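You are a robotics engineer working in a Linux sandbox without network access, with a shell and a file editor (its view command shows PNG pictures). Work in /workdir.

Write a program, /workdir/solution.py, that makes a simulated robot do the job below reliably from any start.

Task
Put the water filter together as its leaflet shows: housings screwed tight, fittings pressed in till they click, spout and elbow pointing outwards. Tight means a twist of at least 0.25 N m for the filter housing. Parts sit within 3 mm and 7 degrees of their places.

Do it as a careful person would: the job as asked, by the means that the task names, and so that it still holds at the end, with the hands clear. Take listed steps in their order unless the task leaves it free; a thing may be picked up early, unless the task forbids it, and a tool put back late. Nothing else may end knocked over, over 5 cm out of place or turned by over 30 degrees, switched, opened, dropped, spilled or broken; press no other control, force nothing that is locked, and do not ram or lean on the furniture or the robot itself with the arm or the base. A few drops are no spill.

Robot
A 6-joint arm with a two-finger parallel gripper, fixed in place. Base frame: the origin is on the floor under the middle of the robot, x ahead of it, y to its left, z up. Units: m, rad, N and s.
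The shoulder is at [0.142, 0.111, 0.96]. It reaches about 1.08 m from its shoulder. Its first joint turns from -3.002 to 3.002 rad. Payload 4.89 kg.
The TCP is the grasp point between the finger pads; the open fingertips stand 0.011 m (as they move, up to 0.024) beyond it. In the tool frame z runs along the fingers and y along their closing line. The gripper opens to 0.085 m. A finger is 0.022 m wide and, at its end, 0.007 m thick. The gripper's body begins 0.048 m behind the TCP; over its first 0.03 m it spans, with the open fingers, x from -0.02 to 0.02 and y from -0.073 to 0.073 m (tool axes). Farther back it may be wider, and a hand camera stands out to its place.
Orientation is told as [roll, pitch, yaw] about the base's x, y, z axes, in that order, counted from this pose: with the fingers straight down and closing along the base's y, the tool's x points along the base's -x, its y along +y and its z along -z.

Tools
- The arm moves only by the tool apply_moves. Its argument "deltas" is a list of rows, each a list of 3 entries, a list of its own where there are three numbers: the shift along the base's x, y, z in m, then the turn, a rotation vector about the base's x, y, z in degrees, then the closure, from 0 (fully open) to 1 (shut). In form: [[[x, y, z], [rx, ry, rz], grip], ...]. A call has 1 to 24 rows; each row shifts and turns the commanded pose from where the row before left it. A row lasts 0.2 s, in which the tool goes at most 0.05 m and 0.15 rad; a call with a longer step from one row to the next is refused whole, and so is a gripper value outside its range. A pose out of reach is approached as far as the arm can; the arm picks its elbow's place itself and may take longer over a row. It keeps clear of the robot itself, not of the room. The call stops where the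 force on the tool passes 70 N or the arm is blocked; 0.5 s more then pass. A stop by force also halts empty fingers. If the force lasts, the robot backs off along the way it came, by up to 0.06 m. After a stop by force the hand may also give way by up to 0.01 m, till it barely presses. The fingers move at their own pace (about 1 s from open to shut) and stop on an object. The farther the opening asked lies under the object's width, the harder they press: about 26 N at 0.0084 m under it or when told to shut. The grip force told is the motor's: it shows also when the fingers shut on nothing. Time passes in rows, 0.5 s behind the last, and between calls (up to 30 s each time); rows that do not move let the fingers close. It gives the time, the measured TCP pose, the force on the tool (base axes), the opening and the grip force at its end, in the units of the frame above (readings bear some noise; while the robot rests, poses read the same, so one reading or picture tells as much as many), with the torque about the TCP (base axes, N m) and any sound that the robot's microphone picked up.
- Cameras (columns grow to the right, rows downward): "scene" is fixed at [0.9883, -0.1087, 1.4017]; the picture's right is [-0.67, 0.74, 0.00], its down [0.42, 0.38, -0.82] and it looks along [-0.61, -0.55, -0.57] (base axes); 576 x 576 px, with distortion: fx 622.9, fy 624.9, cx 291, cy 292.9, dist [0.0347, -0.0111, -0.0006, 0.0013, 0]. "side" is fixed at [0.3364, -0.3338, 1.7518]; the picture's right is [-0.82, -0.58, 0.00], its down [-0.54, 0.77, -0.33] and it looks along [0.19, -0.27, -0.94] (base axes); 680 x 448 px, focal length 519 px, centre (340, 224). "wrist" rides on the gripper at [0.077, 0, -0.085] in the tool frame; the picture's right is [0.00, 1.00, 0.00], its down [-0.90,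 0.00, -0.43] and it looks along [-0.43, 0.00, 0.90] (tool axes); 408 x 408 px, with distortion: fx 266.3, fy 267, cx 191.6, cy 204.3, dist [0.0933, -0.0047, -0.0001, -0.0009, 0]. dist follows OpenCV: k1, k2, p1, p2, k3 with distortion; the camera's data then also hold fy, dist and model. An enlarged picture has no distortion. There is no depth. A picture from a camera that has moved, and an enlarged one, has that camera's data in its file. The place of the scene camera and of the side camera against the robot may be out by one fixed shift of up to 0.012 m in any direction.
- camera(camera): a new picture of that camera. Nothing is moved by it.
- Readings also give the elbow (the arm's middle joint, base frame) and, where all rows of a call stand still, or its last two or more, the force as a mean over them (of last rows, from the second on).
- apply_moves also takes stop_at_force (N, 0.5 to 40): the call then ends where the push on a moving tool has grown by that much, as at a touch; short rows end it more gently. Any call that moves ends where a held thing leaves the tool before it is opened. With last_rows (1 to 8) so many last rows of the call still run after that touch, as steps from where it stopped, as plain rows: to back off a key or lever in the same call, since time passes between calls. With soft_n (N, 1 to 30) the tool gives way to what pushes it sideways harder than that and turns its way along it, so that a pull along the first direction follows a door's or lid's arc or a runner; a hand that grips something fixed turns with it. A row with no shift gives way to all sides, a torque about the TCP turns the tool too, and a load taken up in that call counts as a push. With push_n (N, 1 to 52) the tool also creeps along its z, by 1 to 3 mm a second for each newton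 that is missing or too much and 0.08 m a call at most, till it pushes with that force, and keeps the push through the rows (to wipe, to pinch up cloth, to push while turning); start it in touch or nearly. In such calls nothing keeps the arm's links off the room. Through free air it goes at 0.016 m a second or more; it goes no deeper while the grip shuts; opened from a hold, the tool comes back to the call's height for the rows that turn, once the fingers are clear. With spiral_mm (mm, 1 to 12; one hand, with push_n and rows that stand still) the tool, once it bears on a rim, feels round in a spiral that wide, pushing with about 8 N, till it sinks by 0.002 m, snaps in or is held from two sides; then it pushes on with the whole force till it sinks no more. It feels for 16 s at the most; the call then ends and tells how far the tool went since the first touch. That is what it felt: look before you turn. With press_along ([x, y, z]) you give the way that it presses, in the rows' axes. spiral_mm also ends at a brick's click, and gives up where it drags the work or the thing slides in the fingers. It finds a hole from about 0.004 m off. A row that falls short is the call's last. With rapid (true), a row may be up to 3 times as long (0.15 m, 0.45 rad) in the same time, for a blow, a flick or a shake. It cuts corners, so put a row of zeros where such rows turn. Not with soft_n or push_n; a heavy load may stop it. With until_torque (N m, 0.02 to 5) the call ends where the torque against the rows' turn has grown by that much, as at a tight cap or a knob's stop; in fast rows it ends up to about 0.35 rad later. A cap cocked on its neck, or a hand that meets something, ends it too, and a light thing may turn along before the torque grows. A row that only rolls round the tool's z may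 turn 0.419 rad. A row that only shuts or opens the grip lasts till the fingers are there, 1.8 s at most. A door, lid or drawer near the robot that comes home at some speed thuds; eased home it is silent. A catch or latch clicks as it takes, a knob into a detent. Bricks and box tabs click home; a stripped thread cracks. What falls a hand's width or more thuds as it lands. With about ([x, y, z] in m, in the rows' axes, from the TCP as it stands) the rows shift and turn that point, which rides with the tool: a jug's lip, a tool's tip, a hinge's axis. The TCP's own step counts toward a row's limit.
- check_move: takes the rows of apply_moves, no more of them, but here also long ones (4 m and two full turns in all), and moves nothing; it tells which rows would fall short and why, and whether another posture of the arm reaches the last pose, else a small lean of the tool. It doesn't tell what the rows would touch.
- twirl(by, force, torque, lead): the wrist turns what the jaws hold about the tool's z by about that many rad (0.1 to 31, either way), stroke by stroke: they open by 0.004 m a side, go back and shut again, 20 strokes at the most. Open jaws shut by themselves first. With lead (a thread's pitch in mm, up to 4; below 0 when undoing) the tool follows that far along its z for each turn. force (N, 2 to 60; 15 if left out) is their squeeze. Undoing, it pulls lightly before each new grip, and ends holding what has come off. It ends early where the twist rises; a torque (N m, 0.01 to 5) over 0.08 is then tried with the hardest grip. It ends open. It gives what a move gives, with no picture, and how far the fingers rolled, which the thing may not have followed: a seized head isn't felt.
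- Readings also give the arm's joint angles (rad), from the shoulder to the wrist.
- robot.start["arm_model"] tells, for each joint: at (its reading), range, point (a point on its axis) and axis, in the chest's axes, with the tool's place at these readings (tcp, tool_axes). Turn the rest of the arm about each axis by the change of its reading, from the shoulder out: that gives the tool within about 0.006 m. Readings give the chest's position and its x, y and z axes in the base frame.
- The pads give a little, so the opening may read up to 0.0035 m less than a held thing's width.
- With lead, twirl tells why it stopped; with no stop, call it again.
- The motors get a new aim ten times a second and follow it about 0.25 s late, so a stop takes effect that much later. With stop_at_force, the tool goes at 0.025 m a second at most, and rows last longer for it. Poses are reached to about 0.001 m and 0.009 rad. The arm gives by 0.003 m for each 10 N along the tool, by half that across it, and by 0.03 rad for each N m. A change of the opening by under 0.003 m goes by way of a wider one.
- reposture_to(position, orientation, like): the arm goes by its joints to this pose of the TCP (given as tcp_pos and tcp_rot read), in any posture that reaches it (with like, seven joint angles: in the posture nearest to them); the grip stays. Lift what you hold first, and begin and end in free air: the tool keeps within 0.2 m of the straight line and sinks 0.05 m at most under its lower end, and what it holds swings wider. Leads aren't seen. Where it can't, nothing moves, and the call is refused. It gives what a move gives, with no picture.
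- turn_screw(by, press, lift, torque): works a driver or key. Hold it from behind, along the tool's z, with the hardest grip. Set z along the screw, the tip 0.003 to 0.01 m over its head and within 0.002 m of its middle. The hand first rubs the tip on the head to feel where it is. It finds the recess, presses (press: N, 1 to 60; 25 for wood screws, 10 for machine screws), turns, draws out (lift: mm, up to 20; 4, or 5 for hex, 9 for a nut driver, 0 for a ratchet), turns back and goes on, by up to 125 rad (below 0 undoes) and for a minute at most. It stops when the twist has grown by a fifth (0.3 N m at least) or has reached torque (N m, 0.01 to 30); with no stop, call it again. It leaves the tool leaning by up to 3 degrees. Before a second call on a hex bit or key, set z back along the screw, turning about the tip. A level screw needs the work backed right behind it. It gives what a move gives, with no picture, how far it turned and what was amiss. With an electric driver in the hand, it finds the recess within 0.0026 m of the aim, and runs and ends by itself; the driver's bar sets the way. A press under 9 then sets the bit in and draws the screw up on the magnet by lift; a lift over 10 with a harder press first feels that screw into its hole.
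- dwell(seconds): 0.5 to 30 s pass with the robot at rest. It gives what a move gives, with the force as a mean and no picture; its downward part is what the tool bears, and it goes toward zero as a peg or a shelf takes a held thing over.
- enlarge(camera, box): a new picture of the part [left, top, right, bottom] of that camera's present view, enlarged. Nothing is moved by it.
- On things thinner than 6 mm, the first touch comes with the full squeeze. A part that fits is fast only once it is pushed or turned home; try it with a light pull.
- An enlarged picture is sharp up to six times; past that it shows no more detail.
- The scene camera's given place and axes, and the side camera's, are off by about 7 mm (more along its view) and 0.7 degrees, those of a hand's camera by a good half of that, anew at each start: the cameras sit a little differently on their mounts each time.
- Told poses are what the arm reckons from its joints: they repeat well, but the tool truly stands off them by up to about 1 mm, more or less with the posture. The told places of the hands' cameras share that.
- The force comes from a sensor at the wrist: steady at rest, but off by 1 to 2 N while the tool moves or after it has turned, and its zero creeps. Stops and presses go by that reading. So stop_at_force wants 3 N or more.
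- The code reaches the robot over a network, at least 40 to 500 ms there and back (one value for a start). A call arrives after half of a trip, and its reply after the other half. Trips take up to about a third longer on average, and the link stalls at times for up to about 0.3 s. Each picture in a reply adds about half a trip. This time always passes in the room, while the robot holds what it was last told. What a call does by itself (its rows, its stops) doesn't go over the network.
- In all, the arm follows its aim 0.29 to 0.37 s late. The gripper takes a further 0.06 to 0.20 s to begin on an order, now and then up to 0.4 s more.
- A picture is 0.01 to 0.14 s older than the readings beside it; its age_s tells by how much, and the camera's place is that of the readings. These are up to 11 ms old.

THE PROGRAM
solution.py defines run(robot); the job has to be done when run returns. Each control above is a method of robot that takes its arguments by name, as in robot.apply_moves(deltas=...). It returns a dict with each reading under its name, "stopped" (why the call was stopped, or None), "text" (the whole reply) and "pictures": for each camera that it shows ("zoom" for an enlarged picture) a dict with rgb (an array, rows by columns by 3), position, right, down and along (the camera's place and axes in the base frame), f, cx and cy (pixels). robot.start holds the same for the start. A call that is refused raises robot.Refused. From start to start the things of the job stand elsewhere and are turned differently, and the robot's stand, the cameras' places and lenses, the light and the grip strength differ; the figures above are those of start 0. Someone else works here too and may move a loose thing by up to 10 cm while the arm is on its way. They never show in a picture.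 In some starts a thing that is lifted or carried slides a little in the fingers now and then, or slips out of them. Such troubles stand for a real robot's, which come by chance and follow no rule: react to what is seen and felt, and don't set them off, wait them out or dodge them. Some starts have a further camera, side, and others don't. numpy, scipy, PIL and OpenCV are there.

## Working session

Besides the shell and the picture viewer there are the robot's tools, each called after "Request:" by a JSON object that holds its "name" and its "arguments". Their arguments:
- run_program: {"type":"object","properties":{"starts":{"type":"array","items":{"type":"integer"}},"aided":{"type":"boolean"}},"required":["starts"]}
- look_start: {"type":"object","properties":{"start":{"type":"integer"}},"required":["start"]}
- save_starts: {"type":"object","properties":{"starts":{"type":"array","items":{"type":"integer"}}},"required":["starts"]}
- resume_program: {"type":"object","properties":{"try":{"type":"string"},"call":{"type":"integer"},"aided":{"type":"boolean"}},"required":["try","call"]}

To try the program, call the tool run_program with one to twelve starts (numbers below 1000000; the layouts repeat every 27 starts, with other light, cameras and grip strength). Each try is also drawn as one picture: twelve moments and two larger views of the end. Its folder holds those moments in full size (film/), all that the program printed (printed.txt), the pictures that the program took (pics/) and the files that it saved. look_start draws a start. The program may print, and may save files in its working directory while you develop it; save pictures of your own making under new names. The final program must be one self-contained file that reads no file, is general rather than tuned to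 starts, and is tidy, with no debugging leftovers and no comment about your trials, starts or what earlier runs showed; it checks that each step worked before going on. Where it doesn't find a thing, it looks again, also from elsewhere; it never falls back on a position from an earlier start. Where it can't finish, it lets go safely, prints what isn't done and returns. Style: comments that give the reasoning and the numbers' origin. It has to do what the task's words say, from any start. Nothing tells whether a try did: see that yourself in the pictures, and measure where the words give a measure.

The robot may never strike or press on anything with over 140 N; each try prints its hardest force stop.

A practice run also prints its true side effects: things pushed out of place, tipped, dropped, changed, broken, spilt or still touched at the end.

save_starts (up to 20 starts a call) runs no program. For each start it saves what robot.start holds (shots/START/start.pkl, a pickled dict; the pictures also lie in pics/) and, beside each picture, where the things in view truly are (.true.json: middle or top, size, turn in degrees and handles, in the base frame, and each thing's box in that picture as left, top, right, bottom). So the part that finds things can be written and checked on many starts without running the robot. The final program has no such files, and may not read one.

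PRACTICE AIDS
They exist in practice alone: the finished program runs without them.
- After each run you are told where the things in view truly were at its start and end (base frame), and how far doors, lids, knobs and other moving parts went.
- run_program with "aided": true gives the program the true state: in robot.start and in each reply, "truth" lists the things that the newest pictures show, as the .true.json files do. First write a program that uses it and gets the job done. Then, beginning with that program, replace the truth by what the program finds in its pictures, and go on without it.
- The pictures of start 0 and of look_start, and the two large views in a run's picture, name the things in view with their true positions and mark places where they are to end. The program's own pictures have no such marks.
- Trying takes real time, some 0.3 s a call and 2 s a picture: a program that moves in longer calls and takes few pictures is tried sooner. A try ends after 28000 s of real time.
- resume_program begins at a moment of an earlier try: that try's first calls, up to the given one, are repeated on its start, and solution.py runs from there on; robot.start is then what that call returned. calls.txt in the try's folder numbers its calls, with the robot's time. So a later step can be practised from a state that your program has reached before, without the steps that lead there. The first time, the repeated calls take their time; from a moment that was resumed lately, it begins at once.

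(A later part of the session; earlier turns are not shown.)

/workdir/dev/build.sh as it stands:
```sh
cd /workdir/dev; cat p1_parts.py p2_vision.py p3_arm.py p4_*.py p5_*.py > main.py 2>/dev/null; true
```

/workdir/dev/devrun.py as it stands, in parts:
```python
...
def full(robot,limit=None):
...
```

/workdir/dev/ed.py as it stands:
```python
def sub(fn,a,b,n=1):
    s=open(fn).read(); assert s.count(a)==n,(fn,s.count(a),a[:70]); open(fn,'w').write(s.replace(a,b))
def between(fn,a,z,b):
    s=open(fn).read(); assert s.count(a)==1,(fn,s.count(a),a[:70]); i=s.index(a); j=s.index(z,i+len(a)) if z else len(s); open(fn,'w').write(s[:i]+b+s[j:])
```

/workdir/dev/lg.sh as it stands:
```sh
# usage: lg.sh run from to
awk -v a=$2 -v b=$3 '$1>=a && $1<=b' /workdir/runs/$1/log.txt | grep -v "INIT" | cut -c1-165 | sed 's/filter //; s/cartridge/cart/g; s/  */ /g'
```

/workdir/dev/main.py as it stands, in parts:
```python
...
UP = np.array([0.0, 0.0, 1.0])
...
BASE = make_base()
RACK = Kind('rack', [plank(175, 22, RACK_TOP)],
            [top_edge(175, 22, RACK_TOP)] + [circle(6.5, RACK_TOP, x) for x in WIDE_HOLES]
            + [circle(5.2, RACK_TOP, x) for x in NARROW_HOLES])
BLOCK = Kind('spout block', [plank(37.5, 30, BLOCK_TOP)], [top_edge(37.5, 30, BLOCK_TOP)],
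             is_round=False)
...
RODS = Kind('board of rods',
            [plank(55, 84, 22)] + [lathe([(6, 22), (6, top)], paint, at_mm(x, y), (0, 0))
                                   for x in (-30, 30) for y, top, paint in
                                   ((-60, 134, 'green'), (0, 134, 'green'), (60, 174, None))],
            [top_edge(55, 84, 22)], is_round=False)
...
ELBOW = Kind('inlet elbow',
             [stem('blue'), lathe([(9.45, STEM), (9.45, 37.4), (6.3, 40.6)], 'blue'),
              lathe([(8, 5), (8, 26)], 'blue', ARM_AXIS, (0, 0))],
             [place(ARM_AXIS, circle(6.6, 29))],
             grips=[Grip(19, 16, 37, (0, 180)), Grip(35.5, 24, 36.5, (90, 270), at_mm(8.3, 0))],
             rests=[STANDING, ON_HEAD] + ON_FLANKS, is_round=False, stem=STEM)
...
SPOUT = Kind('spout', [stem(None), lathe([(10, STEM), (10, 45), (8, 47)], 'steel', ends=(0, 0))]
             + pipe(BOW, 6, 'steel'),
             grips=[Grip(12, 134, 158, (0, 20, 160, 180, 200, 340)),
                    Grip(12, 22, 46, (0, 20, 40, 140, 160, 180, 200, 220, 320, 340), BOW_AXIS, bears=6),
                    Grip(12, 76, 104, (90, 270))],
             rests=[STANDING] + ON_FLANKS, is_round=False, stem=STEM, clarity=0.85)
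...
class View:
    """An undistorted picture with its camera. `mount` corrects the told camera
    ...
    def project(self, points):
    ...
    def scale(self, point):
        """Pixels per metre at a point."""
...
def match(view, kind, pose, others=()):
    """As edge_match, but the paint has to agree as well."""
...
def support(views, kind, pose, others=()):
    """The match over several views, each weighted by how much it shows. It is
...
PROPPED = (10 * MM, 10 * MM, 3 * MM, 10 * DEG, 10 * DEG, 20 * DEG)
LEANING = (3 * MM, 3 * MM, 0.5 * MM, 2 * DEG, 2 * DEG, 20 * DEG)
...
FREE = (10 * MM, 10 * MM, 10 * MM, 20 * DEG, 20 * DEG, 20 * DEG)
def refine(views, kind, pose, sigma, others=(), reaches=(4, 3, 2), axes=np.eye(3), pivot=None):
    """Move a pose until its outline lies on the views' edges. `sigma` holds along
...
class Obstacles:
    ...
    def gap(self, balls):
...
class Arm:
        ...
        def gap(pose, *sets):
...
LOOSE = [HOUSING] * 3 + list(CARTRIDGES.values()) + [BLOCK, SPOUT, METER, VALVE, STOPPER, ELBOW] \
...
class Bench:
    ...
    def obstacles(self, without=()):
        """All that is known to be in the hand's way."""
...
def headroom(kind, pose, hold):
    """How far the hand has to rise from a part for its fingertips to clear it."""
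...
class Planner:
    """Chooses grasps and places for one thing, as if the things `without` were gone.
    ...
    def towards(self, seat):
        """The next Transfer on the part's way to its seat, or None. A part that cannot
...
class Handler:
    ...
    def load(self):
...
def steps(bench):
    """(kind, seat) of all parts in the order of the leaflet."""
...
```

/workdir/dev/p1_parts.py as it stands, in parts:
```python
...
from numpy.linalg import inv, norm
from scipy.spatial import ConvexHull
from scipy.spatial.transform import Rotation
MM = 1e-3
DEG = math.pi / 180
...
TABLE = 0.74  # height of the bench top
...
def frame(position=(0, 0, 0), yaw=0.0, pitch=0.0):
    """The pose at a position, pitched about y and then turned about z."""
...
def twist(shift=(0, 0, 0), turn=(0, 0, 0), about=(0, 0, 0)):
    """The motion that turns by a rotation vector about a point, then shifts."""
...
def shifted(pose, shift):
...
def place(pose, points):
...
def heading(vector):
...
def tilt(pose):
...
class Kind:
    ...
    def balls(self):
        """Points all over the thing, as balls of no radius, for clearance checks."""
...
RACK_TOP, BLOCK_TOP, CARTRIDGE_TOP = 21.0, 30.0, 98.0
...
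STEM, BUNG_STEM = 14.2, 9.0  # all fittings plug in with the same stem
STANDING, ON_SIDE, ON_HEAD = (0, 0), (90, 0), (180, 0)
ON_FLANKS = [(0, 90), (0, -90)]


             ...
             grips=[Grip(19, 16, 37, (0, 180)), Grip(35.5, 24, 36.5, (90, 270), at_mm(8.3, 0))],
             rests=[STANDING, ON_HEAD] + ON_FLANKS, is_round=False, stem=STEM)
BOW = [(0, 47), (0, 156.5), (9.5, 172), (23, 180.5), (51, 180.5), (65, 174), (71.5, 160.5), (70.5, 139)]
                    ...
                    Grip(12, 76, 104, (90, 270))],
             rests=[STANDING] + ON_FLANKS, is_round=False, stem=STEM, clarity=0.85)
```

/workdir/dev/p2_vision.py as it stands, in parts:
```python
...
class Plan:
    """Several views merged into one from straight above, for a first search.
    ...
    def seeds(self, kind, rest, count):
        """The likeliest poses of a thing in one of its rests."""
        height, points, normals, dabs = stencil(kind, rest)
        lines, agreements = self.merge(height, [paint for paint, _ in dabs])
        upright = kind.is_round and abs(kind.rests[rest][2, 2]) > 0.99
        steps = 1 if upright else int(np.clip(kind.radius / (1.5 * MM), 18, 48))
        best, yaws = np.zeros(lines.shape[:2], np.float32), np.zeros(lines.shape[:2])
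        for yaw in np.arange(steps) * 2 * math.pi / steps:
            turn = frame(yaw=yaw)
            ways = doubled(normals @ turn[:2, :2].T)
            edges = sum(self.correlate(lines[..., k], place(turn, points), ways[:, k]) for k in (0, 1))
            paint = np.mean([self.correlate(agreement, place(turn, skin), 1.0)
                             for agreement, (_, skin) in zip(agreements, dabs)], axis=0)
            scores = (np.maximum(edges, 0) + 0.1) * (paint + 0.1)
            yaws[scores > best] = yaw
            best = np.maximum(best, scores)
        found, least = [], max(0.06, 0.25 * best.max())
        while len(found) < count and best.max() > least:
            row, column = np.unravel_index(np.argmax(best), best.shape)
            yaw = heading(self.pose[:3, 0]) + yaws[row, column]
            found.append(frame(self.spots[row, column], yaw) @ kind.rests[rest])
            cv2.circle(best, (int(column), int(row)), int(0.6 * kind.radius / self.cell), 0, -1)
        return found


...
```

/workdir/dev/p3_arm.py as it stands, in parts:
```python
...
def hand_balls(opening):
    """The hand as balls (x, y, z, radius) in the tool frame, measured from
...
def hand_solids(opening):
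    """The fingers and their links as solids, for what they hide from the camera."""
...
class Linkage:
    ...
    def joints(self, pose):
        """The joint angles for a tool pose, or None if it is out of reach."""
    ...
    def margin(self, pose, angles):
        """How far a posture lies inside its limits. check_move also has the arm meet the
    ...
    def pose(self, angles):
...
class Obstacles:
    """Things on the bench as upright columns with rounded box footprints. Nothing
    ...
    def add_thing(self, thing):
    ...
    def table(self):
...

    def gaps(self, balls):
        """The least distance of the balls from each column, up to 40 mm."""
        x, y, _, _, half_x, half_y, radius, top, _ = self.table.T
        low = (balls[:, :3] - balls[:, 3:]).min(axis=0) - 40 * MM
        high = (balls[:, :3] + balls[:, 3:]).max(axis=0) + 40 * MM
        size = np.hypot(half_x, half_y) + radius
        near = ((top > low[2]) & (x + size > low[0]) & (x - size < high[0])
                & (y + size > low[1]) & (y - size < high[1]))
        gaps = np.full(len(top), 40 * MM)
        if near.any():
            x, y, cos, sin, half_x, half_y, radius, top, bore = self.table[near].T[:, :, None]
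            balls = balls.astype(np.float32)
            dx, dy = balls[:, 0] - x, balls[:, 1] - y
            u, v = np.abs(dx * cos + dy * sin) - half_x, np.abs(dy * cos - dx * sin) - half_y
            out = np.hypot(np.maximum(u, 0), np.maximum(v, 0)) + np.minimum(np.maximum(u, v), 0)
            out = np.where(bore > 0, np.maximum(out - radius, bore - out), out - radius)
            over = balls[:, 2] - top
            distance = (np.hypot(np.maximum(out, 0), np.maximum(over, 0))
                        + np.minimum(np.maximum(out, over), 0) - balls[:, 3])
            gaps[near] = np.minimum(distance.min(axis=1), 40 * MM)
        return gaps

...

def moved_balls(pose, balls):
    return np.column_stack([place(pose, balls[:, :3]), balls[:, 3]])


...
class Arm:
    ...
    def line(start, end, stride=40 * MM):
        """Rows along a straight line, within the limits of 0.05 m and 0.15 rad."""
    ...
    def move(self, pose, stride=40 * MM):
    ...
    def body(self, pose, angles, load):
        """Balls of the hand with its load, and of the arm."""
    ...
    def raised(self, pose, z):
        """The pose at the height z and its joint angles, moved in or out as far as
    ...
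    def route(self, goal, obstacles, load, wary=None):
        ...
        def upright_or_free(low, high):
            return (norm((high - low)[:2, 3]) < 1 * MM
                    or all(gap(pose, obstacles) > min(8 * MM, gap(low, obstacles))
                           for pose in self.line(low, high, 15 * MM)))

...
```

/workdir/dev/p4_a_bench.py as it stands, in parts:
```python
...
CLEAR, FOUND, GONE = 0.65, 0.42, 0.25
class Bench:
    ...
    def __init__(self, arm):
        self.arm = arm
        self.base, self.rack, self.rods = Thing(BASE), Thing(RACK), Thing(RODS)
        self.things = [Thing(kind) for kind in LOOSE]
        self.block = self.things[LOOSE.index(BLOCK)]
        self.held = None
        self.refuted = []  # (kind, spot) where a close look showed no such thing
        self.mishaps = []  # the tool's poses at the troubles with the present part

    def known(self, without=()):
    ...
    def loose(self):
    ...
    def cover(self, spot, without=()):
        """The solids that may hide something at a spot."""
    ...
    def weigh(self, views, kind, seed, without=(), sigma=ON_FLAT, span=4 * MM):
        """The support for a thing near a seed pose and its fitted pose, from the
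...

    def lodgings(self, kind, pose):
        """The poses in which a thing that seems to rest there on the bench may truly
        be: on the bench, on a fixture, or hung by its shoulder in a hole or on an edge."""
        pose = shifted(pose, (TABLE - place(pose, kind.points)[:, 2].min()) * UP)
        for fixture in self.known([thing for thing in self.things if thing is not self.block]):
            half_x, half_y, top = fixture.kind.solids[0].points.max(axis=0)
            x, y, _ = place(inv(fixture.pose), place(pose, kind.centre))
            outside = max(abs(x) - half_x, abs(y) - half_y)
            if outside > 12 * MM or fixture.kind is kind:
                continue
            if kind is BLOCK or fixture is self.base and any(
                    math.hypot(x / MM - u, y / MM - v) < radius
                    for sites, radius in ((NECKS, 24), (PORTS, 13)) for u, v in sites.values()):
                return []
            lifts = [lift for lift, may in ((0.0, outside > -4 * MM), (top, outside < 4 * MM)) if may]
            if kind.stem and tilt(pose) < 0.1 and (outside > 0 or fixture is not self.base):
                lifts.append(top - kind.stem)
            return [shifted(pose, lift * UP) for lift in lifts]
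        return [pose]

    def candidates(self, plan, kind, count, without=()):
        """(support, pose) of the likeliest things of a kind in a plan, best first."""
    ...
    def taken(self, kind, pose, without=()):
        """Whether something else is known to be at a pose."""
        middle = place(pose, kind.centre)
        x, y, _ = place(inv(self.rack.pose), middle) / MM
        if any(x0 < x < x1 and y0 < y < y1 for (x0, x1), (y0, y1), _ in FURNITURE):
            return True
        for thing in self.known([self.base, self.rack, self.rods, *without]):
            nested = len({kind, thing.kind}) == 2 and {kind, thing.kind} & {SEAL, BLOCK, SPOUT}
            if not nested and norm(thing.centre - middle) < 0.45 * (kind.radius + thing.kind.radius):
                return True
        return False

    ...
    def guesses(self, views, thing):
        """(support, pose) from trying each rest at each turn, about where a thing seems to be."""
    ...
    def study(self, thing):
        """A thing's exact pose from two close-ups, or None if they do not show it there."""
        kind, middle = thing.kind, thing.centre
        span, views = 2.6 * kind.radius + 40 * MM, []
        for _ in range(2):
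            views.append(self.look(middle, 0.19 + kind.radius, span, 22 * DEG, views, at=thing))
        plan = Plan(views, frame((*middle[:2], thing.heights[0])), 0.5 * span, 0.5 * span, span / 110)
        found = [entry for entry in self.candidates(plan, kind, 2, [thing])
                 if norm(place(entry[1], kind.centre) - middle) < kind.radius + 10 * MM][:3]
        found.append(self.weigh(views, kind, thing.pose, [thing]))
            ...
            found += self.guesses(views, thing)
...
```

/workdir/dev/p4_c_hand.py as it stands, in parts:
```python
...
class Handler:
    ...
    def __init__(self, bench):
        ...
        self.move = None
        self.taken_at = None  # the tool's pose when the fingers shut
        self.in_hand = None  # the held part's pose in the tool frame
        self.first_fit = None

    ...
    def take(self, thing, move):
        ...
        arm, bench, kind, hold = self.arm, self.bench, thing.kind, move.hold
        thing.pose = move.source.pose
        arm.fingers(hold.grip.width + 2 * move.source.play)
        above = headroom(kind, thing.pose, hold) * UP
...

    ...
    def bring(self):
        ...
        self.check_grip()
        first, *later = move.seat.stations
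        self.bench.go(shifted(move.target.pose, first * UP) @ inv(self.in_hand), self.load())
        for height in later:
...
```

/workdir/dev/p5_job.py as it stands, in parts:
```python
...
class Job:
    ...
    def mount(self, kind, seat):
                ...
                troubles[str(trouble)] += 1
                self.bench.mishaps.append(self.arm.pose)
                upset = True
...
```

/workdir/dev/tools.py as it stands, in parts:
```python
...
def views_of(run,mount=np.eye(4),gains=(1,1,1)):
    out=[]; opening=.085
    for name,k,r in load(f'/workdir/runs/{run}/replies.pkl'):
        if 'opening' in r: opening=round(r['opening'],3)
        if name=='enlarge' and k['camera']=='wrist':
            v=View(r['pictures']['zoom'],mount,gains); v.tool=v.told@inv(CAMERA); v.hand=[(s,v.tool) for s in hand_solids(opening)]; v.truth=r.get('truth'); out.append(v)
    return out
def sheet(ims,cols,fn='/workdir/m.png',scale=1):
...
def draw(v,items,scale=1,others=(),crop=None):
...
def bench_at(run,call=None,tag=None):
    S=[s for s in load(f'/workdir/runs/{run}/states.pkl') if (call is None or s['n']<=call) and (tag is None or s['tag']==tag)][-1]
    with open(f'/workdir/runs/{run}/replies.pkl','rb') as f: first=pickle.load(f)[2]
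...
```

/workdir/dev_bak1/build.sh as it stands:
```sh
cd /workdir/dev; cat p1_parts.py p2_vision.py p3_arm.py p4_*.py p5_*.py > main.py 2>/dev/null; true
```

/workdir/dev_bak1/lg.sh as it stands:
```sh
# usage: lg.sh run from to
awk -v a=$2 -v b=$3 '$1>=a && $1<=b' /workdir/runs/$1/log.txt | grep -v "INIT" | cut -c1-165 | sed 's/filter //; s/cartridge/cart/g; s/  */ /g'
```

```bash
cd /workdir/dev; python3 - <<'E'
from tools import *
run='022_start11'; L=load(f'/workdir/runs/{run}/replies.pkl'); SS=load(f'/workdir/runs/{run}/states.pkl'); ims=[]
kinds=[BASE,RACK,RODS]+LOOSE
for c,after in ((564,565),(578,579),(591,592),(600,602),(631,633),(660,662)):
    S=min([s for s in SS if s['tag']=='picture'],key=lambda s:abs(s['n']-c)); A=[s for s in SS if s['n']>=after and s['tag']!='picture'][0]
    v=View(L[S['n']-561][2]['pictures']['zoom'],S['mount'],S['gains'])
    im=draw(v,[(k,p) for k,p in zip(kinds,A['poses']) if k in (SPOUT,BLOCK) and p is not None]); im=cv2.resize(im,(440,440),interpolation=cv2.INTER_AREA); cv2.putText(im,'%d %s'%(S['n'],S['caller']),(4,14),0,.5,(0,255,0)); ims.append(im)
sheet(ims,3)
E
```

```text
(no output)
```

View /workdir/m.png

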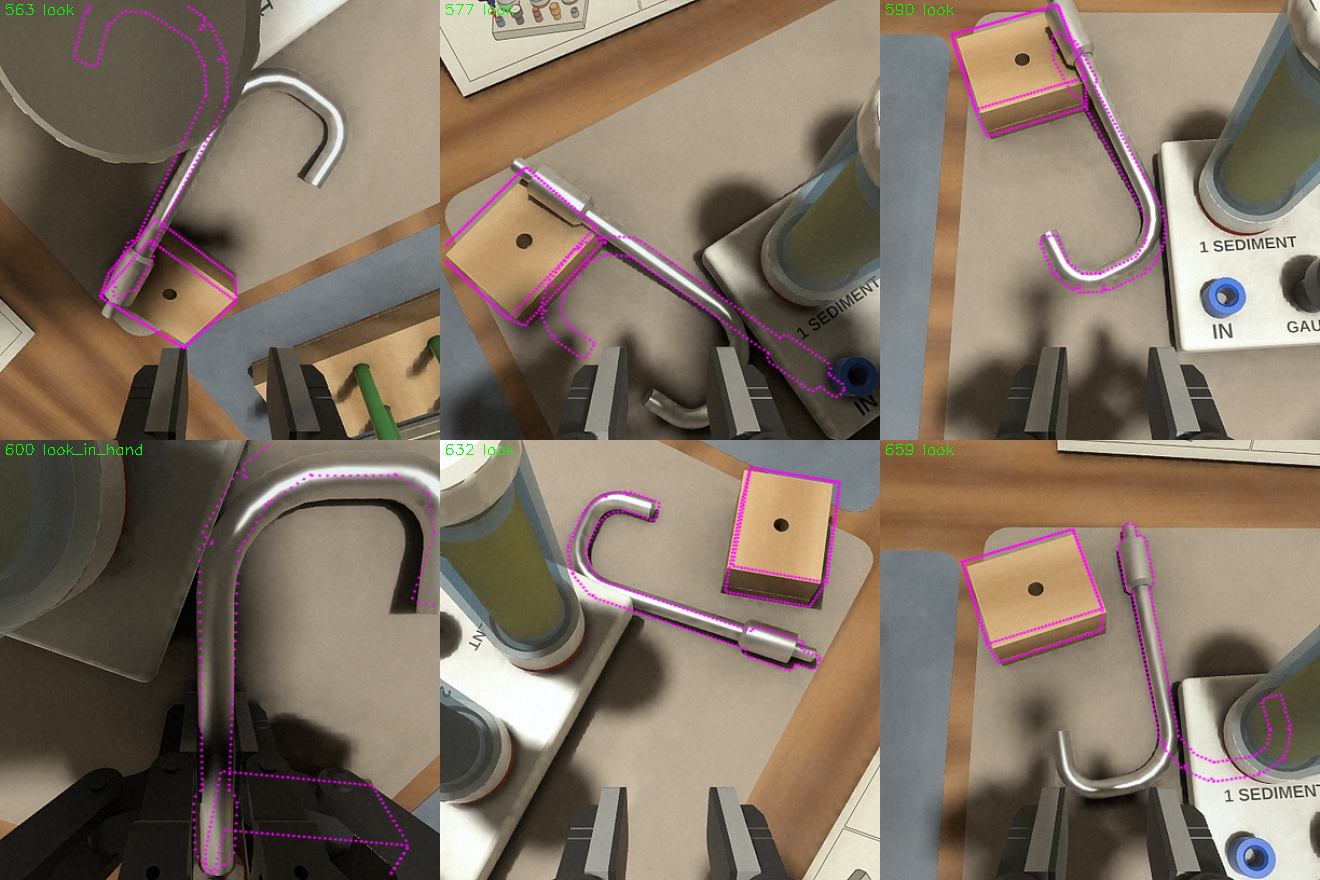

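```bash
cd /workdir/dev; cat > x.py <<'E'
from t_why import *
import tools
first=load('/workdir/runs/021_start11/replies.pkl')[0][2] if 0 else None
S=[s for s in load('/workdir/runs/022_start11/states.pkl') if s['n']==633][-1]
b=bench_at('021_start11',561)
for t,p in zip([b.base,b.rack,b.rods]+b.things,S['poses']): t.pose=p
b.arm.pose=S['pose']; b.arm.reply['opening']=.024
kind,seat=list(steps(b))[sum(t.mounted for t in b.things)]
t=[t for t in b.things if t.kind is SPOUT][0]
m=Planner(b,t).towards(seat); print(m.hold.family,m.cost)
goal=shifted(t.pose@m.hold.tool,headroom(kind,t.pose,m.hold)*UP); arm=b.arm; lk=arm.linkage
print(goal[:3,3],lk.joints(goal),lk.margin(goal,lk.joints(goal)))
ob=b.obstacles(); H=hand_balls(.024)
for z in np.arange(goal[2,3],1.1,.02):
    hi,q=arm.raised(goal,z)
    if hi is None: print(z,None); continue
    h,a=arm.body(hi,q,H); print('%.3f'%z,np.round((hi-goal)[:2,3],3),np.round(q[:5],2),'%.3f %.3f'%(ob.gap(h),ob.gap(a)), '%.3f'%min(ob.gap(moved_balls(p,H)) for p in arm.line(goal,hi,.015)))
E
python3 x.py
```

```text
(2, 90, -90, np.float64(-0.004)) 1.8033639446355625
[ 0.63497447 -0.71656539  0.79599781] [-1.04110188  1.37643205  0.20499129  1.58142334  1.57079633 -2.7863664 ] 0.00499129350736105
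0.796 [0. 0.] [-1.04  1.38  0.2   1.58  1.57] 0.010 0.040 0.010
0.816 [-0.006  0.008] [-1.04  1.28  0.35  1.63  1.57] 0.001 0.040 0.001
0.836 [-0.006  0.008] [-1.04  1.28  0.31  1.58  1.57] 0.006 0.040 0.004
0.856 [-0.006  0.008] [-1.04  1.28  0.25  1.53  1.57] 0.025 0.040 0.006
0.876 [-0.013  0.016] [-1.04  1.2   0.35  1.56  1.57] 0.022 0.040 0.004
0.896 [-0.013  0.016] [-1.04  1.21  0.29  1.5   1.57] 0.022 0.040 0.005
0.916 [-0.013  0.016] [-1.04  1.23  0.19  1.43  1.57] 0.030 0.040 0.006
0.936 [-0.019  0.023] [-1.05  1.16  0.29  1.45  1.57] 0.021 0.040 0.005
0.956 [-0.025  0.031] [-1.05  1.1   0.35  1.45  1.57] 0.024 0.040 0.003
0.976 [-0.025  0.031] [-1.05  1.13  0.25  1.38  1.57] 0.040 0.040 0.004
0.996 [-0.031  0.039] [-1.05  1.07  0.3   1.38  1.57] 0.040 0.040 0.004
1.016 [-0.038  0.047] [-1.05  1.03  0.34  1.37  1.57] 0.040 0.040 0.003
1.036 [-0.038  0.047] [-1.05  1.07  0.2   1.27  1.57] 0.040 0.040 0.004
1.056 [-0.044  0.055] [-1.05  1.03  0.23  1.26  1.57] 0.040 0.040 0.003
1.076 [-0.05   0.062] [-1.06  1.    0.24  1.24  1.57] 0.040 0.040 0.003
1.096 [-0.056  0.07 ] [-1.06  0.97  0.24  1.21  1.57] 0.040 0.040 0.002
```

```bash
cd /workdir/dev; cat > x.py <<'E'
from ed import *
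sub('p1_parts.py',"from scipy.spatial import ConvexHull","from scipy.optimize import linprog\nfrom scipy.spatial import ConvexHull")
sub('p3_arm.py',"gap(pose, obstacles) > min(8 * MM, gap(low, obstacles))","gap(pose, obstacles) > min(3 * MM, gap(low, obstacles) - 0.5 * MM)")
between('p3_arm.py',"    def gaps(self, balls):","def moved_balls",'''    def outside(self, points, near=slice(None)):
        """For each column and point, how far the point lies beside it and over it."""
        x, y, cos, sin, half_x, half_y, radius, top, bore = self.table[near].T[:, :, None]
        points = points.astype(np.float32)
        dx, dy = points[:, 0] - x, points[:, 1] - y
        u, v = np.abs(dx * cos + dy * sin) - half_x, np.abs(dy * cos - dx * sin) - half_y
        out = np.hypot(np.maximum(u, 0), np.maximum(v, 0)) + np.minimum(np.maximum(u, v), 0)
        return np.where(bore > 0, np.maximum(out - radius, bore - out), out - radius), points[:, 2] - top

    def gaps(self, balls):
        """The least distance of the balls from each column, up to 40 mm."""
        x, y, _, _, half_x, half_y, radius, top, _ = self.table.T
        low = (balls[:, :3] - balls[:, 3:]).min(axis=0) - 40 * MM
        high = (balls[:, :3] + balls[:, 3:]).max(axis=0) + 40 * MM
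        size = np.hypot(half_x, half_y) + radius
        near = ((top > low[2]) & (x + size > low[0]) & (x - size < high[0])
                & (y + size > low[1]) & (y - size < high[1]))
        gaps = np.full(len(top), 40 * MM)
        if near.any():
            out, over = self.outside(balls, near)
            distance = (np.hypot(np.maximum(out, 0), np.maximum(over, 0))
                        + np.minimum(np.maximum(out, over), 0) - balls[:, 3])
            gaps[near] = np.minimum(distance.min(axis=1), 40 * MM)
        return gaps

    def gap(self, balls):
        return self.gaps(balls).min(initial=40 * MM)

    def sunk(self, points):
        """How far each point would have to rise to rest on the bench or on a column that
        it is well (3 mm) within."""
        out, over = self.outside(points)
        return np.maximum(np.where(out < -3 * MM, -over, -1).max(axis=0), TABLE - points[:, 2])


''')
sub('p4_a_bench.py','''        pose = shifted(pose, (TABLE - place(pose, kind.points)[:, 2].min()) * UP)
        for fixture in''','''        pose = shifted(pose, (TABLE - place(pose, kind.points)[:, 2].min()) * UP)
        if kind.radius > 40 * MM and abs(pose[2, 2]) < 0.5:
            return [pose] + self.propped(kind, pose)
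        for fixture in''')
sub('p4_a_bench.py','''    def lodgings(self, kind, pose):''','''    def sunk(self, kind, pose):
        """Points of a thing at a pose, and how deep they would be in the bench or a fixture."""
        fixtures = Obstacles()
        for thing in self.known([thing for thing in self.loose() if thing is not self.block]):
            fixtures.add_thing(thing)
        points = place(pose, kind.balls[:, :3])
        return points, fixtures.sunk(points)

    def propped(self, kind, pose):
        """How a long thing would lie if one end of it is on a low fixture: tipped so that
        all of it is borne and its middle is as low as can be. A list of one pose, or none."""
        points, depths = self.sunk(kind, pose)
        if not 3 * MM < depths.max() < (BLOCK_TOP + 5) * MM:
            return []
        middle = points.mean(axis=0)
        plane = np.column_stack([np.ones(len(points)), (points - middle)[:, :2]])
        rise, along_x, along_y = linprog((1, 0, 0), -plane, -depths, bounds=(-0.4, 0.4)).x
        return [twist(rise * UP, (along_y, -along_x, 0), middle) @ pose]

    def lodgings(self, kind, pose):''')
sub('p4_a_bench.py','''        """Whether something else is known to be at a pose."""
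''','''        """Whether something else is known to be at a pose."""
        if kind.grips and abs(pose[2, 2]) < 0.7 and self.sunk(kind, pose)[1].max() > 6 * MM:
            return True
''')
between('p4_a_bench.py',"        found = [entry for entry in self.candidates(plan, kind, 2, [thing])",None,'''        def possible(entries):
            return sorted((entry for entry in entries if not self.taken(kind, entry[1], [thing])
                           and norm(place(entry[1], kind.centre) - middle) < kind.radius + 15 * MM),
                          key=lambda entry: -entry[0])

        found = possible(self.candidates(plan, kind, 2, [thing]) + [self.weigh(views, kind, thing.pose, [thing])])
        if kind is SPOUT and tilt(thing.pose) < 10 * DEG:
            # In a loose hole the weight of its bow tips it, by up to 8 degrees.
            upright = frame(thing.pose[:3, 3], heading(thing.pose[:3, 0]))
            found += [self.weigh(views, kind, upright @ twist(turn=(0, lean * DEG, 0), about=kind.stem * UP),
                                 [thing], LEANING, 0) for lean in (2.5, 5, 7.5)]
        elif not found or found[0][0] < CLEAR:
            found += self.guesses(views, thing)
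        # It may also lean on something, if that explains the pictures clearly better.
        for _, flat in possible(found)[:4]:
            in_hole = kind is SPOUT and tilt(flat) < 10 * DEG
            score, pose = self.weigh(views, kind, flat, [thing], LEANING if in_hole else PROPPED, 0)
            before, after = place(flat, kind.points)[:, 2], place(pose, kind.points)[:, 2]
            if in_hole:
                found.append((score, pose))
            elif np.abs(after - before).max() > 2.5 * MM and after.min() > TABLE - 1 * MM:
                found.append((score - 0.06, pose))
        return next((pose for score, pose in possible(found) if score > FOUND), None)
''')
sub('p4_a_bench.py',"0.5 * span, 0.5 * span, span / 110)\n","0.5 * span, 0.5 * span, span / 110)\n\n")
sub('p4_c_hand.py',"""        self.taken_at = None  # the tool's pose when the fingers shut
""","""        self.aim = bench.arm.pose  # the tool's pose at the end of the move that is under way
        self.taken_at = None  # the tool's pose when the fingers shut
""")
sub('p4_c_hand.py',"""        thing.pose = move.source.pose
""","""        thing.pose, self.aim = move.source.pose, move.source.pose @ hold.tool
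""")
sub('p4_c_hand.py',"""        first, *later = move.seat.stations
""","""        self.aim = move.target.pose @ move.hold.tool
        first, *later = move.seat.stations
""")
sub('p5_job.py',"self.bench.mishaps.append(self.arm.pose)","self.bench.mishaps.append(self.handler.aim)")
sub('p4_a_bench.py',"# the tool's poses at the troubles with the present part","# tool poses that have led to trouble with the present part")
E
python3 x.py; sh build.sh; cat t_study.py; cat > x.py <<'E'
from tools import *
run='022_start11'; L=load(f'/workdir/runs/{run}/replies.pkl'); SS=load(f'/workdir/runs/{run}/states.pkl'); ims=[]
b=bench_at('021_start11',561); t=[t for t in b.things if t.kind is SPOUT][0]; i=3+b.things.index(t)
for end in (565,579,592,632,647,661):
    P=[s for s in SS if s['tag']=='picture' and s['n']<=end][-2:]
    V=[]
    for S in P:
        v=View(L[S['n']-561][2]['pictures']['zoom'],S['mount'],S['gains']); v.hand=[(s,S['pose']) for s in hand_solids(S['opening'])]; V.append(v)
    it=iter(V); b.look=lambda *a,**k:next(it); t.pose=P[0]['poses'][i]; t0=time.time()
    p=b.study(t); print(end,p is not None and (np.round(place(p,SPOUT.centre),3),tilt(p)/DEG,support(V,SPOUT,p,b.cover(t.centre,[t]))),time.time()-t0)
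    ims.append(cv2.resize(draw(V[0],[(SPOUT,p)] if p is not None else []),(400,400),interpolation=cv2.INTER_AREA))
sheet(ims,3)
E
python3 x.py
```

```text
"""t_study.py run call1 call2 kindname : offline study on two recorded views"""
from tools import *
run=sys.argv[1]; calls=[int(c) for c in sys.argv[2:4]]; b=bench_at(run,calls[0]); V=[view_at(run,c) for c in calls]
it=iter(V); b.look=lambda *a,**k:next(it)
mid=V[0].on_level(V[0].size/2,TABLE+.01); t=min((t for t in b.known() if sys.argv[4] in t.kind.name),key=lambda t:norm(t.centre-mid))
t0=time.time(); p=b.study(t); print(time.time()-t0,None if p is None else (tilt(p)/DEG,place(p,t.kind.centre),support(V,t.kind,p)),[x for x in V[0].truth or [] if norm(x['centre']-t.centre)<.03])
if p is not None: sheet([draw(v,[(t.kind,p)]) for v in V],2)
565 (array([ 0.684, -0.681,  0.768]), 104.21306228245541, np.float64(0.5042394253912055)) 2.1143624782562256
579 False 1.7209551334381104
592 False 1.7682116031646729
632 False 1.7698063850402832
647 (array([ 0.671, -0.701,  0.75 ]), 89.9999999987471, np.float64(0.6053700618758225)) 1.9941906929016113
661 (array([ 0.672, -0.7  ,  0.75 ]), 89.99999999702622, np.float64(0.532666701250971)) 1.9811596870422363
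```

View /workdir/m.png

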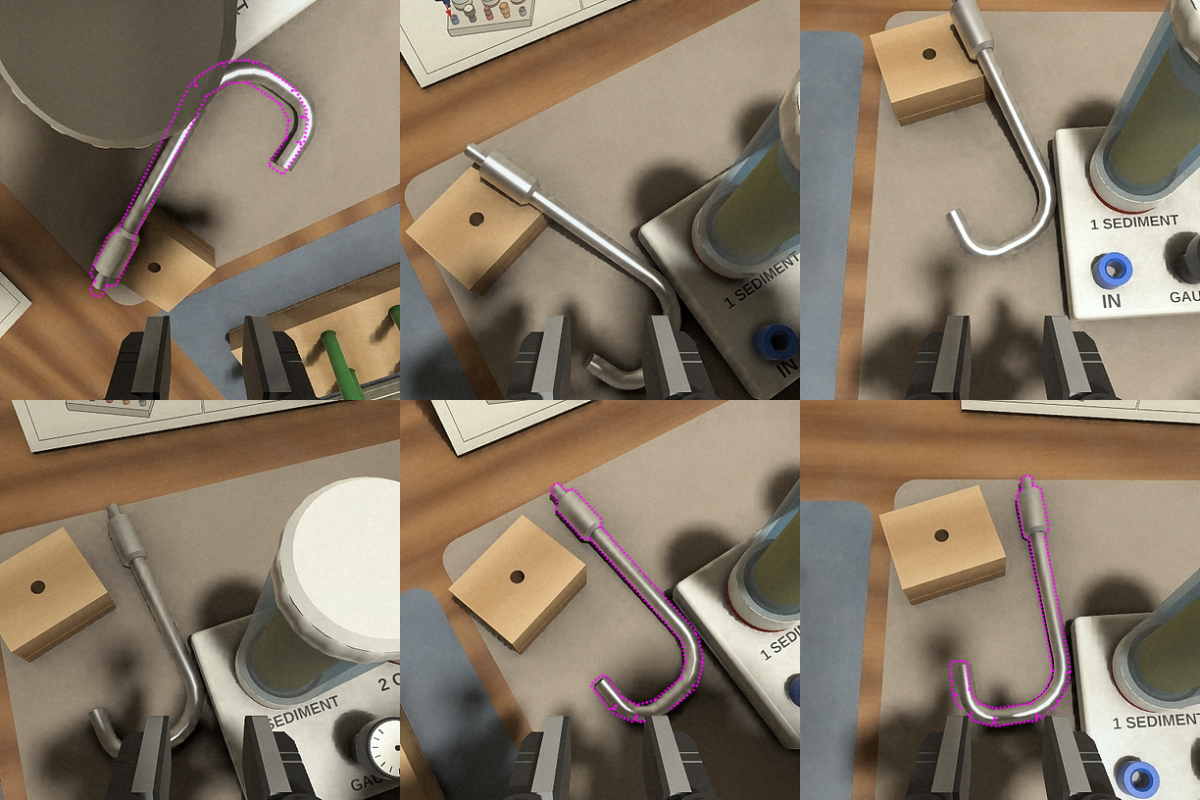

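```bash
cd /workdir/dev; cat > x.py <<'E'
from tools import *
run='022_start11'; L=load(f'/workdir/runs/{run}/replies.pkl'); SS=load(f'/workdir/runs/{run}/states.pkl'); ims=[]
b=bench_at('021_start11',561); t=[t for t in b.things if t.kind is SPOUT][0]; i=3+b.things.index(t); V=[]
for end in (632,647,661):
    for S in [s for s in SS if s['tag']=='picture' and s['n']<=end][-2:]:
        v=View(L[S['n']-561][2]['pictures']['zoom'],S['mount'],S['gains']); v.hand=[(s,S['pose']) for s in hand_solids(S['opening'])]; V.append(v)
p=[s for s in SS if s['n']==648][-1]['poses'][i]; o=b.cover(place(p,SPOUT.centre),[t])
for k in range(3): p=refine(V,SPOUT,p,FREE,o,(6,4,3,2))
print(np.round(p,4),[round(match(v,SPOUT,p,o)[0],2) for v in V]); print(np.round(place(p,MM*np.array([(0,0,0),(0,0,45),(0,0,156),(51,0,180),(70,0,139)]))[:,2]-TABLE,4))
ims=[]
for v in V[1:5]:
    im=draw(v,[(SPOUT,p)],2,o); c=(v.project(place(p,(.03,0,.15)))*2).astype(int); h=int(.06*2*v.scale(p[:3,3]))
    ims.append(cv2.resize(cv2.getRectSubPix(im,(2*h,2*h),tuple(map(float,c))),(450,450)))
sheet(ims,2)
E
python3 x.py
```

```text
[[ 0.9842 -0.0453 -0.1713  0.6532]
 [ 0.1698 -0.0343  0.9849 -0.7984]
 [-0.0505 -0.9984 -0.0261  0.7504]
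 [ 0.      0.      0.      1.    ]] [np.float64(0.48), np.float64(0.81), np.float64(0.69), np.float64(0.66), np.float64(0.63), np.float64(0.67)]
[0.0104 0.0093 0.0064 0.0032 0.0033]
```

View /workdir/m.png

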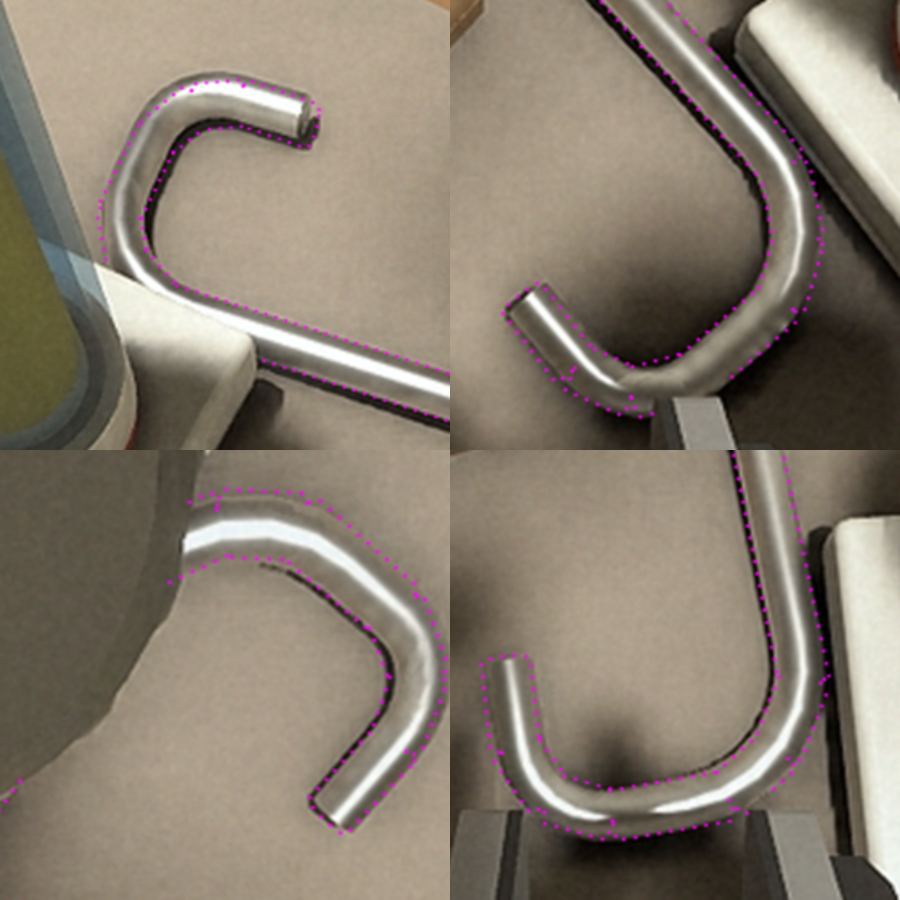

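```bash
cd /workdir/dev; cat > x.py <<'E'
from ed import *
sub('p1_parts.py',"rests=[STANDING] + ON_FLANKS, is_round=False, stem=STEM, clarity=0.85)","rests=[STANDING, (0, 91.7), (0, -91.7)], is_round=False, stem=STEM, clarity=0.85)")
sub('p1_parts.py',"ON_FLANKS = [(0, 90), (0, -90)]\n","")
sub('p1_parts.py',"rests=[STANDING, ON_HEAD] + ON_FLANKS,","rests=[STANDING, ON_HEAD, (0, 90), (0, -90)],")
sub('p2_vision.py',"""        steps = 1 if upright else int(np.clip(kind.radius / (1.5 * MM), 18, 48))
""","""        steps = 1 if upright else max(18, int(kind.radius / (0.9 * MM)))  # outer edges within 3 mm
""")
E
python3 x.py; sh build.sh; cat > t_sp.py <<'E'
from tools import *
run='022_start11'; L=load(f'/workdir/runs/{run}/replies.pkl'); SS=load(f'/workdir/runs/{run}/states.pkl'); ims=[]
b=bench_at('021_start11',561); t=[t for t in b.things if t.kind is SPOUT][0]; i=3+b.things.index(t)
for end in (565,579,592,632,647,661):
    P=[s for s in SS if s['tag']=='picture' and s['n']<=end][-2:]
    V=[]
    for S in P:
        v=View(L[S['n']-561][2]['pictures']['zoom'],S['mount'],S['gains']); v.hand=[(s,S['pose']) for s in hand_solids(S['opening'])]; V.append(v)
    it=iter(V); b.look=lambda *a,**k:next(it); t.pose=P[0]['poses'][i]; t0=time.time()
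    p=b.study(t); print(end,p is not None and (np.round(place(p,SPOUT.centre),3),round(tilt(p)/DEG),round(support(V,SPOUT,p,b.cover(t.centre,[t])),2)),round(time.time()-t0))
    ims.append(cv2.resize(draw(V[0],[(SPOUT,p)] if p is not None else []),(400,400),interpolation=cv2.INTER_AREA))
    if 'v' in sys.argv:
        mid=t.centre; span=2.6*SPOUT.radius+.04; plan=Plan(V,frame((*mid[:2],TABLE)),.5*span,.5*span,span/110)
        for sc,q in b.candidates(plan,SPOUT,2,[t])[:8]: print('   ',round(sc,2),np.round(place(q,SPOUT.centre),3),round(tilt(q)/DEG),round(q[2,1]),round(heading(q[:3,2])/DEG),b.taken(SPOUT,q,[t]))
sheet(ims,3)
E
python3 t_sp.py v
```

```text
565 (array([ 0.684, -0.681,  0.768]), 104, np.float64(0.5)) 3
    0.69 [ 0.685 -0.68   0.768] 104 -1 118 False
    0.64 [ 0.625 -0.717  0.749] 92 1 116 True
    0.55 [ 0.686 -0.683  0.749] 92 -1 119 True
    0.44 [ 0.793 -0.672  0.749] 92 1 -88 True
    0.4 [ 0.792 -0.681  0.757] 92 1 -88 False
    0.32 [ 0.682 -0.74   0.849] 1 0 104 False
    0.27 [ 0.624 -0.71   0.749] 92 -1 -70 False
    0.17 [ 0.703 -0.708  0.849] 1 0 47 False
579 (array([ 0.686, -0.685,  0.766]), 103, np.float64(0.5)) 2
    0.5 [ 0.686 -0.685  0.766] 103 -1 117 False
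    0.45 [ 0.664 -0.635  0.749] 92 1 -67 True
    0.45 [ 0.696 -0.704  0.763] 92 1 -67 True
    0.44 [ 0.688 -0.687  0.749] 92 -1 116 True
    0.43 [ 0.697 -0.712  0.749] 92 1 -67 True
    0.33 [ 0.602 -0.663  0.749] 92 -1 -66 True
    0.09 [ 0.698 -0.711  0.849] 1 0 77 False
    0.09 [ 0.712 -0.706  0.849] 1 0 127 False
592 (array([ 0.682, -0.674,  0.766]), 103, np.float64(0.6)) 2
    0.6 [ 0.682 -0.674  0.766] 103 -1 117 False
    0.48 [ 0.682 -0.676  0.749] 92 -1 117 True
    0.48 [ 0.603 -0.698  0.749] 92 1 113 True
    0.35 [ 0.616 -0.696  0.749] 92 -1 -63 True
    0.31 [ 0.615 -0.699  0.763] 93 -1 -63 False
    0.22 [ 0.582 -0.633  0.749] 92 1 103 True
    0.02 [ 0.699 -0.711  0.849] 0 0 46 False
    0.01 [ 0.695 -0.713  0.849] 0 0 139 False
632 False 2
    0.68 [ 0.603 -0.711  0.749] 92 1 100 True
    0.49 [ 0.667 -0.7    0.749] 92 -1 100 True
    0.43 [ 0.668 -0.708  0.749] 92 1 -78 True
    0.37 [ 0.603 -0.707  0.749] 92 -1 -78 True
    0.25 [ 0.671 -0.717  0.773] 101 1 -73 False
    0.22 [ 0.607 -0.707  0.76 ] 99 -1 -79 False
    0.04 [ 0.692 -0.718  0.849] 0 0 -36 False
    0.03 [ 0.689 -0.721  0.849] 0 0 58 False
647 (array([ 0.671, -0.701,  0.75 ]), 90, np.float64(0.61)) 2
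    0.57 [ 0.605 -0.709  0.749] 92 1 99 True
    0.53 [ 0.672 -0.7    0.749] 92 -1 99 False
    0.28 [ 0.652 -0.625  0.749] 92 1 -73 True
    0.27 [ 0.606 -0.706  0.749] 92 -1 -75 True
    0.26 [ 0.657 -0.625  0.765] 102 1 -75 False
    0.23 [ 0.605 -0.707  0.76 ] 99 -1 -74 True
    0.12 [ 0.722 -0.704  0.849] 1 0 141 False
    0.1 [ 0.713 -0.705  0.849] 1 0 -162 False
661 (array([ 0.67 , -0.701,  0.749]), 92, np.float64(0.6)) 2
    0.66 [ 0.604 -0.71   0.749] 92 1 99 True
    0.6 [ 0.67  -0.701  0.749] 92 -1 100 False
    0.31 [ 0.603 -0.706  0.749] 92 -1 -77 True
    0.23 [ 0.648 -0.63   0.749] 92 1 -58 True
    0.22 [ 0.603 -0.708  0.762] 100 -1 -75 False
    0.08 [ 0.721 -0.704  0.849] 1 0 138 False
    0.07 [ 0.686 -0.726  0.849] 0 0 81 False
    0.06 [ 0.684 -0.743  0.849] 1 0 -140 False
```

Request:
{"name": "resume_program", "arguments": {"try": "021_start11", "call": 561, "aided": true}}

```text
start 11: the program ran to its end; ended at 1998 s after 548 calls; force stops 0; side effects: none; picture: runs/023_start11/film.png
truly, at the start (base frame, m): filter base middle [0.483, -0.62, 0.771], turned -176.0 degrees; housing seal middle [0.617, -0.78, 0.743], turned 100.0 degrees; sediment cartridge middle [0.803, -0.497, 0.789], turned -87.0 degrees; cartridge bung middle [0.698, -0.509, 0.749], turned 131.0 degrees; housing seal middle [0.511, -0.786, 0.743], turned -175.0 degrees; carbon cartridge middle [0.672, -0.656, 0.789], turned -60.0 degrees; cartridge bung middle [0.291, -0.399, 0.749], turned 132.0 degrees; housing seal middle [0.427, -0.785, 0.743], turned 0.0 degrees; mineral cartridge middle [0.75, -0.614, 0.789], turned 95.0 degrees; cartridge bung middle [0.581, -0.395, 0.749], turned 59.0 degrees; filter housing middle [0.264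, -0.476, 0.809], turned 10.0 degrees; filter housing middle [0.283, -0.66, 0.809], turned 150.0 degrees; filter housing middle [0.321, -0.771, 0.809], turned -97.0 degrees; inlet elbow middle [0.368, -0.488, 0.749], turned -29.0 degrees; pressure meter middle [0.555, -0.472, 0.76], turned -176.0 degrees; flush stopper middle [0.264, -0.579, 0.756], turned -30.0 degrees
truly, at the end (base frame, m): filter base middle [0.483, -0.62, 0.771], turned -176.0 degrees; housing seal middle [0.397, -0.652, 0.771], turned 86.0 degrees; sediment cartridge middle [0.573, -0.641, 0.837], turned -99.0 degrees; housing seal middle [0.484, -0.647, 0.771], turned -171.0 degrees; carbon cartridge middle [0.485, -0.647, 0.837], turned -41.0 degrees; housing seal middle [0.572, -0.641, 0.771], turned 13.0 degrees; mineral cartridge middle [0.397, -0.653, 0.837], turned 75.0 degrees; filter housing middle [0.485, -0.647, 0.844], turned 23.0 degrees; filter housing middle [0.397, -0.652, 0.844], turned 169.0 degrees; filter housing middle [0.573, -0.641, 0.844], turned -86.0 degrees; inlet elbow middle [0.368, -0.488, 0.749], turned -29.0 degrees; pressure meter middle [0.535, -0.576, 0.789], turned -17.0 degrees; flush stopper middle [0.48, -0.58, 0.785], turned -26.0 degrees; valve spindle middle [0.426, -0.583, 0.787], turned -2.0 degrees; swan neck spout middle [0.381, -0.46, 0.836], turned -17.0 degrees; fittings block middle [0.495, -0.44, 0.751], turned -180.0 degrees
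spout: found no way to take it
spout: found no way to take it
spout: the spout is not where it was
spout: it is nowhere to be seen
spout: it is nowhere to be seen
spout: the spout is not where it was
spout: it is nowhere to be seen
```

```bash
cd /workdir/dev; R=$(ls /workdir/runs | tail -1); echo $R; sh lg.sh $R 0 900 | cut -c1-150 | grep -v sight
```

```text
023_start11
 565 1211 study spout True best 0.69 moved[-3.2 -2.0 17.7]
 565 1211 TROUBLE in advance found no way to take it
 575 1232 base best 0.80 [0.0 0.0] 0.0 err[0.4 0.3 0.0] tilt 0/0
 579 1240 study spout True best 0.78 moved[1.9 3.3 0.0]
 579 1240 TROUBLE in advance found no way to take it
 588 1253 base best 0.85 [0.0 0.0] 0.0 err[0.4 0.3 0.0] tilt 0/0
 592 1261 study spout True best 0.66 moved[3.2 2.6 0.0]
 592 1261 take spout cost 2.2 2,270,90,4 lean 14,2 play 0.006 -> ('rack', '[283.7 323.2 11.4]')
 601 1280 hover [-8.3 -2.6] open 12.1/12.0 settle [-0.1 0.4 -0.0] [0.0 0.1 0.4] score 0.77 
 605 1288 watch best 0.63 slid [0.0 0.0 0.0] [-0.0 0.0 -0.0] open 12.1 
 607 1292 press 4.0 left [-1.2 0.4 -0.9] F [0.6 -0.4 0.3] []
 613 1303 study spout True best 0.71 moved[-1.2 1.6 -0.0]
 613 1303 take spout cost 3.9 2,270,75,0 lean 17,75 play 0.006 -> ('rack', '[156.0 0.0 6.8]')
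 621 1320 hover [0.3 0.1] open 12.1/12.0 settle [-0.2 -0.2 0.0] [0.4 -0.0 0.4] score 0.63 
 624 1327 watch best 0.70 slid [0.5 1.4 -1.3] [-0.8 0.4 -0.1] open 12.1 
 627 1334 press 6 left [-0.0 0.1 -1.5] F [0.3 0.8 0.4] []
 634 1348 study spout False best 0.39 [371.7 -448.2 840.1]
 634 1348 TROUBLE in advance the spout is not where it was
 648 1366 study spout False best 0.36 [300.3 -325.8 748.6]
 648 1366 search; lost: ['spout']
 682 1411 study spout False best 0.37 [592.2 -445.2 755.3]
 686 1421 study spout False best 0.29 [164.1 -629.5 748.6]
 690 1430 study spout False best 0.52 [423.9 -500.9 759.7]
 690 1430 search; lost: ['spout']
 721 1463 search; lost: ['spout']
 756 1515 study spout False best 0.47 [382.6 -647.3 766.0]
 756 1515 search; lost: ['spout']
 765 1526 base best 0.77 [0.0 0.0] 0.0 err[0.4 0.3 0.0] tilt 0/0
 765 1526 TROUBLE in advance it is nowhere to be seen
 799 1570 study spout False best 0.37 [593.0 -444.8 755.3]
 803 1579 study spout False best 0.46 [424.7 -501.4 759.9]
 803 1579 search; lost: ['spout']
 840 1637 study spout False best 0.47 [796.9 -690.2 748.6]
 845 1650 study spout False best 0.34 [722.5 -704.4 849.0]
 845 1650 search; lost: ['spout']
 875 1677 search; lost: ['spout']
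 884 1693 base best 0.86 [-0.2 0.3] -0.1 err[0.2 0.6 0.0] tilt 0/0
 884 1693 TROUBLE in advance it is nowhere to be seen
```

```bash
cd /workdir/dev; cat > t_pr.py <<'E'
"""t_pr.py run offset calls : as t_pics for resumed runs"""
from tools import *
run=sys.argv[1]; off=int(sys.argv[2]); L=load(f'/workdir/runs/{run}/replies.pkl'); SS=[s for s in load(f'/workdir/runs/{run}/states.pkl') if s['tag']=='picture']; ims=[]
for c in sys.argv[3:]:
    S=min(SS,key=lambda s:abs(s['n']-int(c))); v=View(L[S['n']-off][2]['pictures']['zoom'],S['mount'],S['gains']); items=[]
    for i,(k,p) in enumerate(zip([BASE,RACK,RODS]+LOOSE,S['poses'])):
        if i==S['held']: p=S['pose']@S['in_hand']
        if p is not None and k in (SPOUT,RACK,ELBOW): items.append((k,p))
    im=cv2.resize(draw(v,items),(440,440),interpolation=cv2.INTER_AREA); cv2.putText(im,'%d %s'%(S['n'],S['caller']),(4,14),0,.5,(0,255,0)); ims.append(im)
    print(S['n'],[t for t in L[S['n']-off][2].get('truth') or [] if 'spout' in t['name']])
sheet(ims,3)
E
python3 t_pr.py 023_start11 561 624 632 634 | cut -c1-400
```

```text
624 [{'name': 'swan neck spout', 'centre': [0.371, -0.448, 0.873], 'size': [0.087, 0.02, 0.188], 'yaw': -15.0, 'tilt': 0, 'foot_top_z': [0.779, 0.967]}]
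632 [{'name': 'swan neck spout', 'centre': [0.381, -0.46, 0.836], 'size': [0.087, 0.02, 0.188], 'yaw': -17.0, 'tilt': 10, 'foot_top_z': [0.736, 0.936]}]
634 [{'name': 'swan neck spout', 'centre': [0.381, -0.46, 0.836], 'size': [0.087, 0.02, 0.188], 'yaw': -17.0, 'tilt': 10, 'foot_top_z': [0.736, 0.936]}]
```

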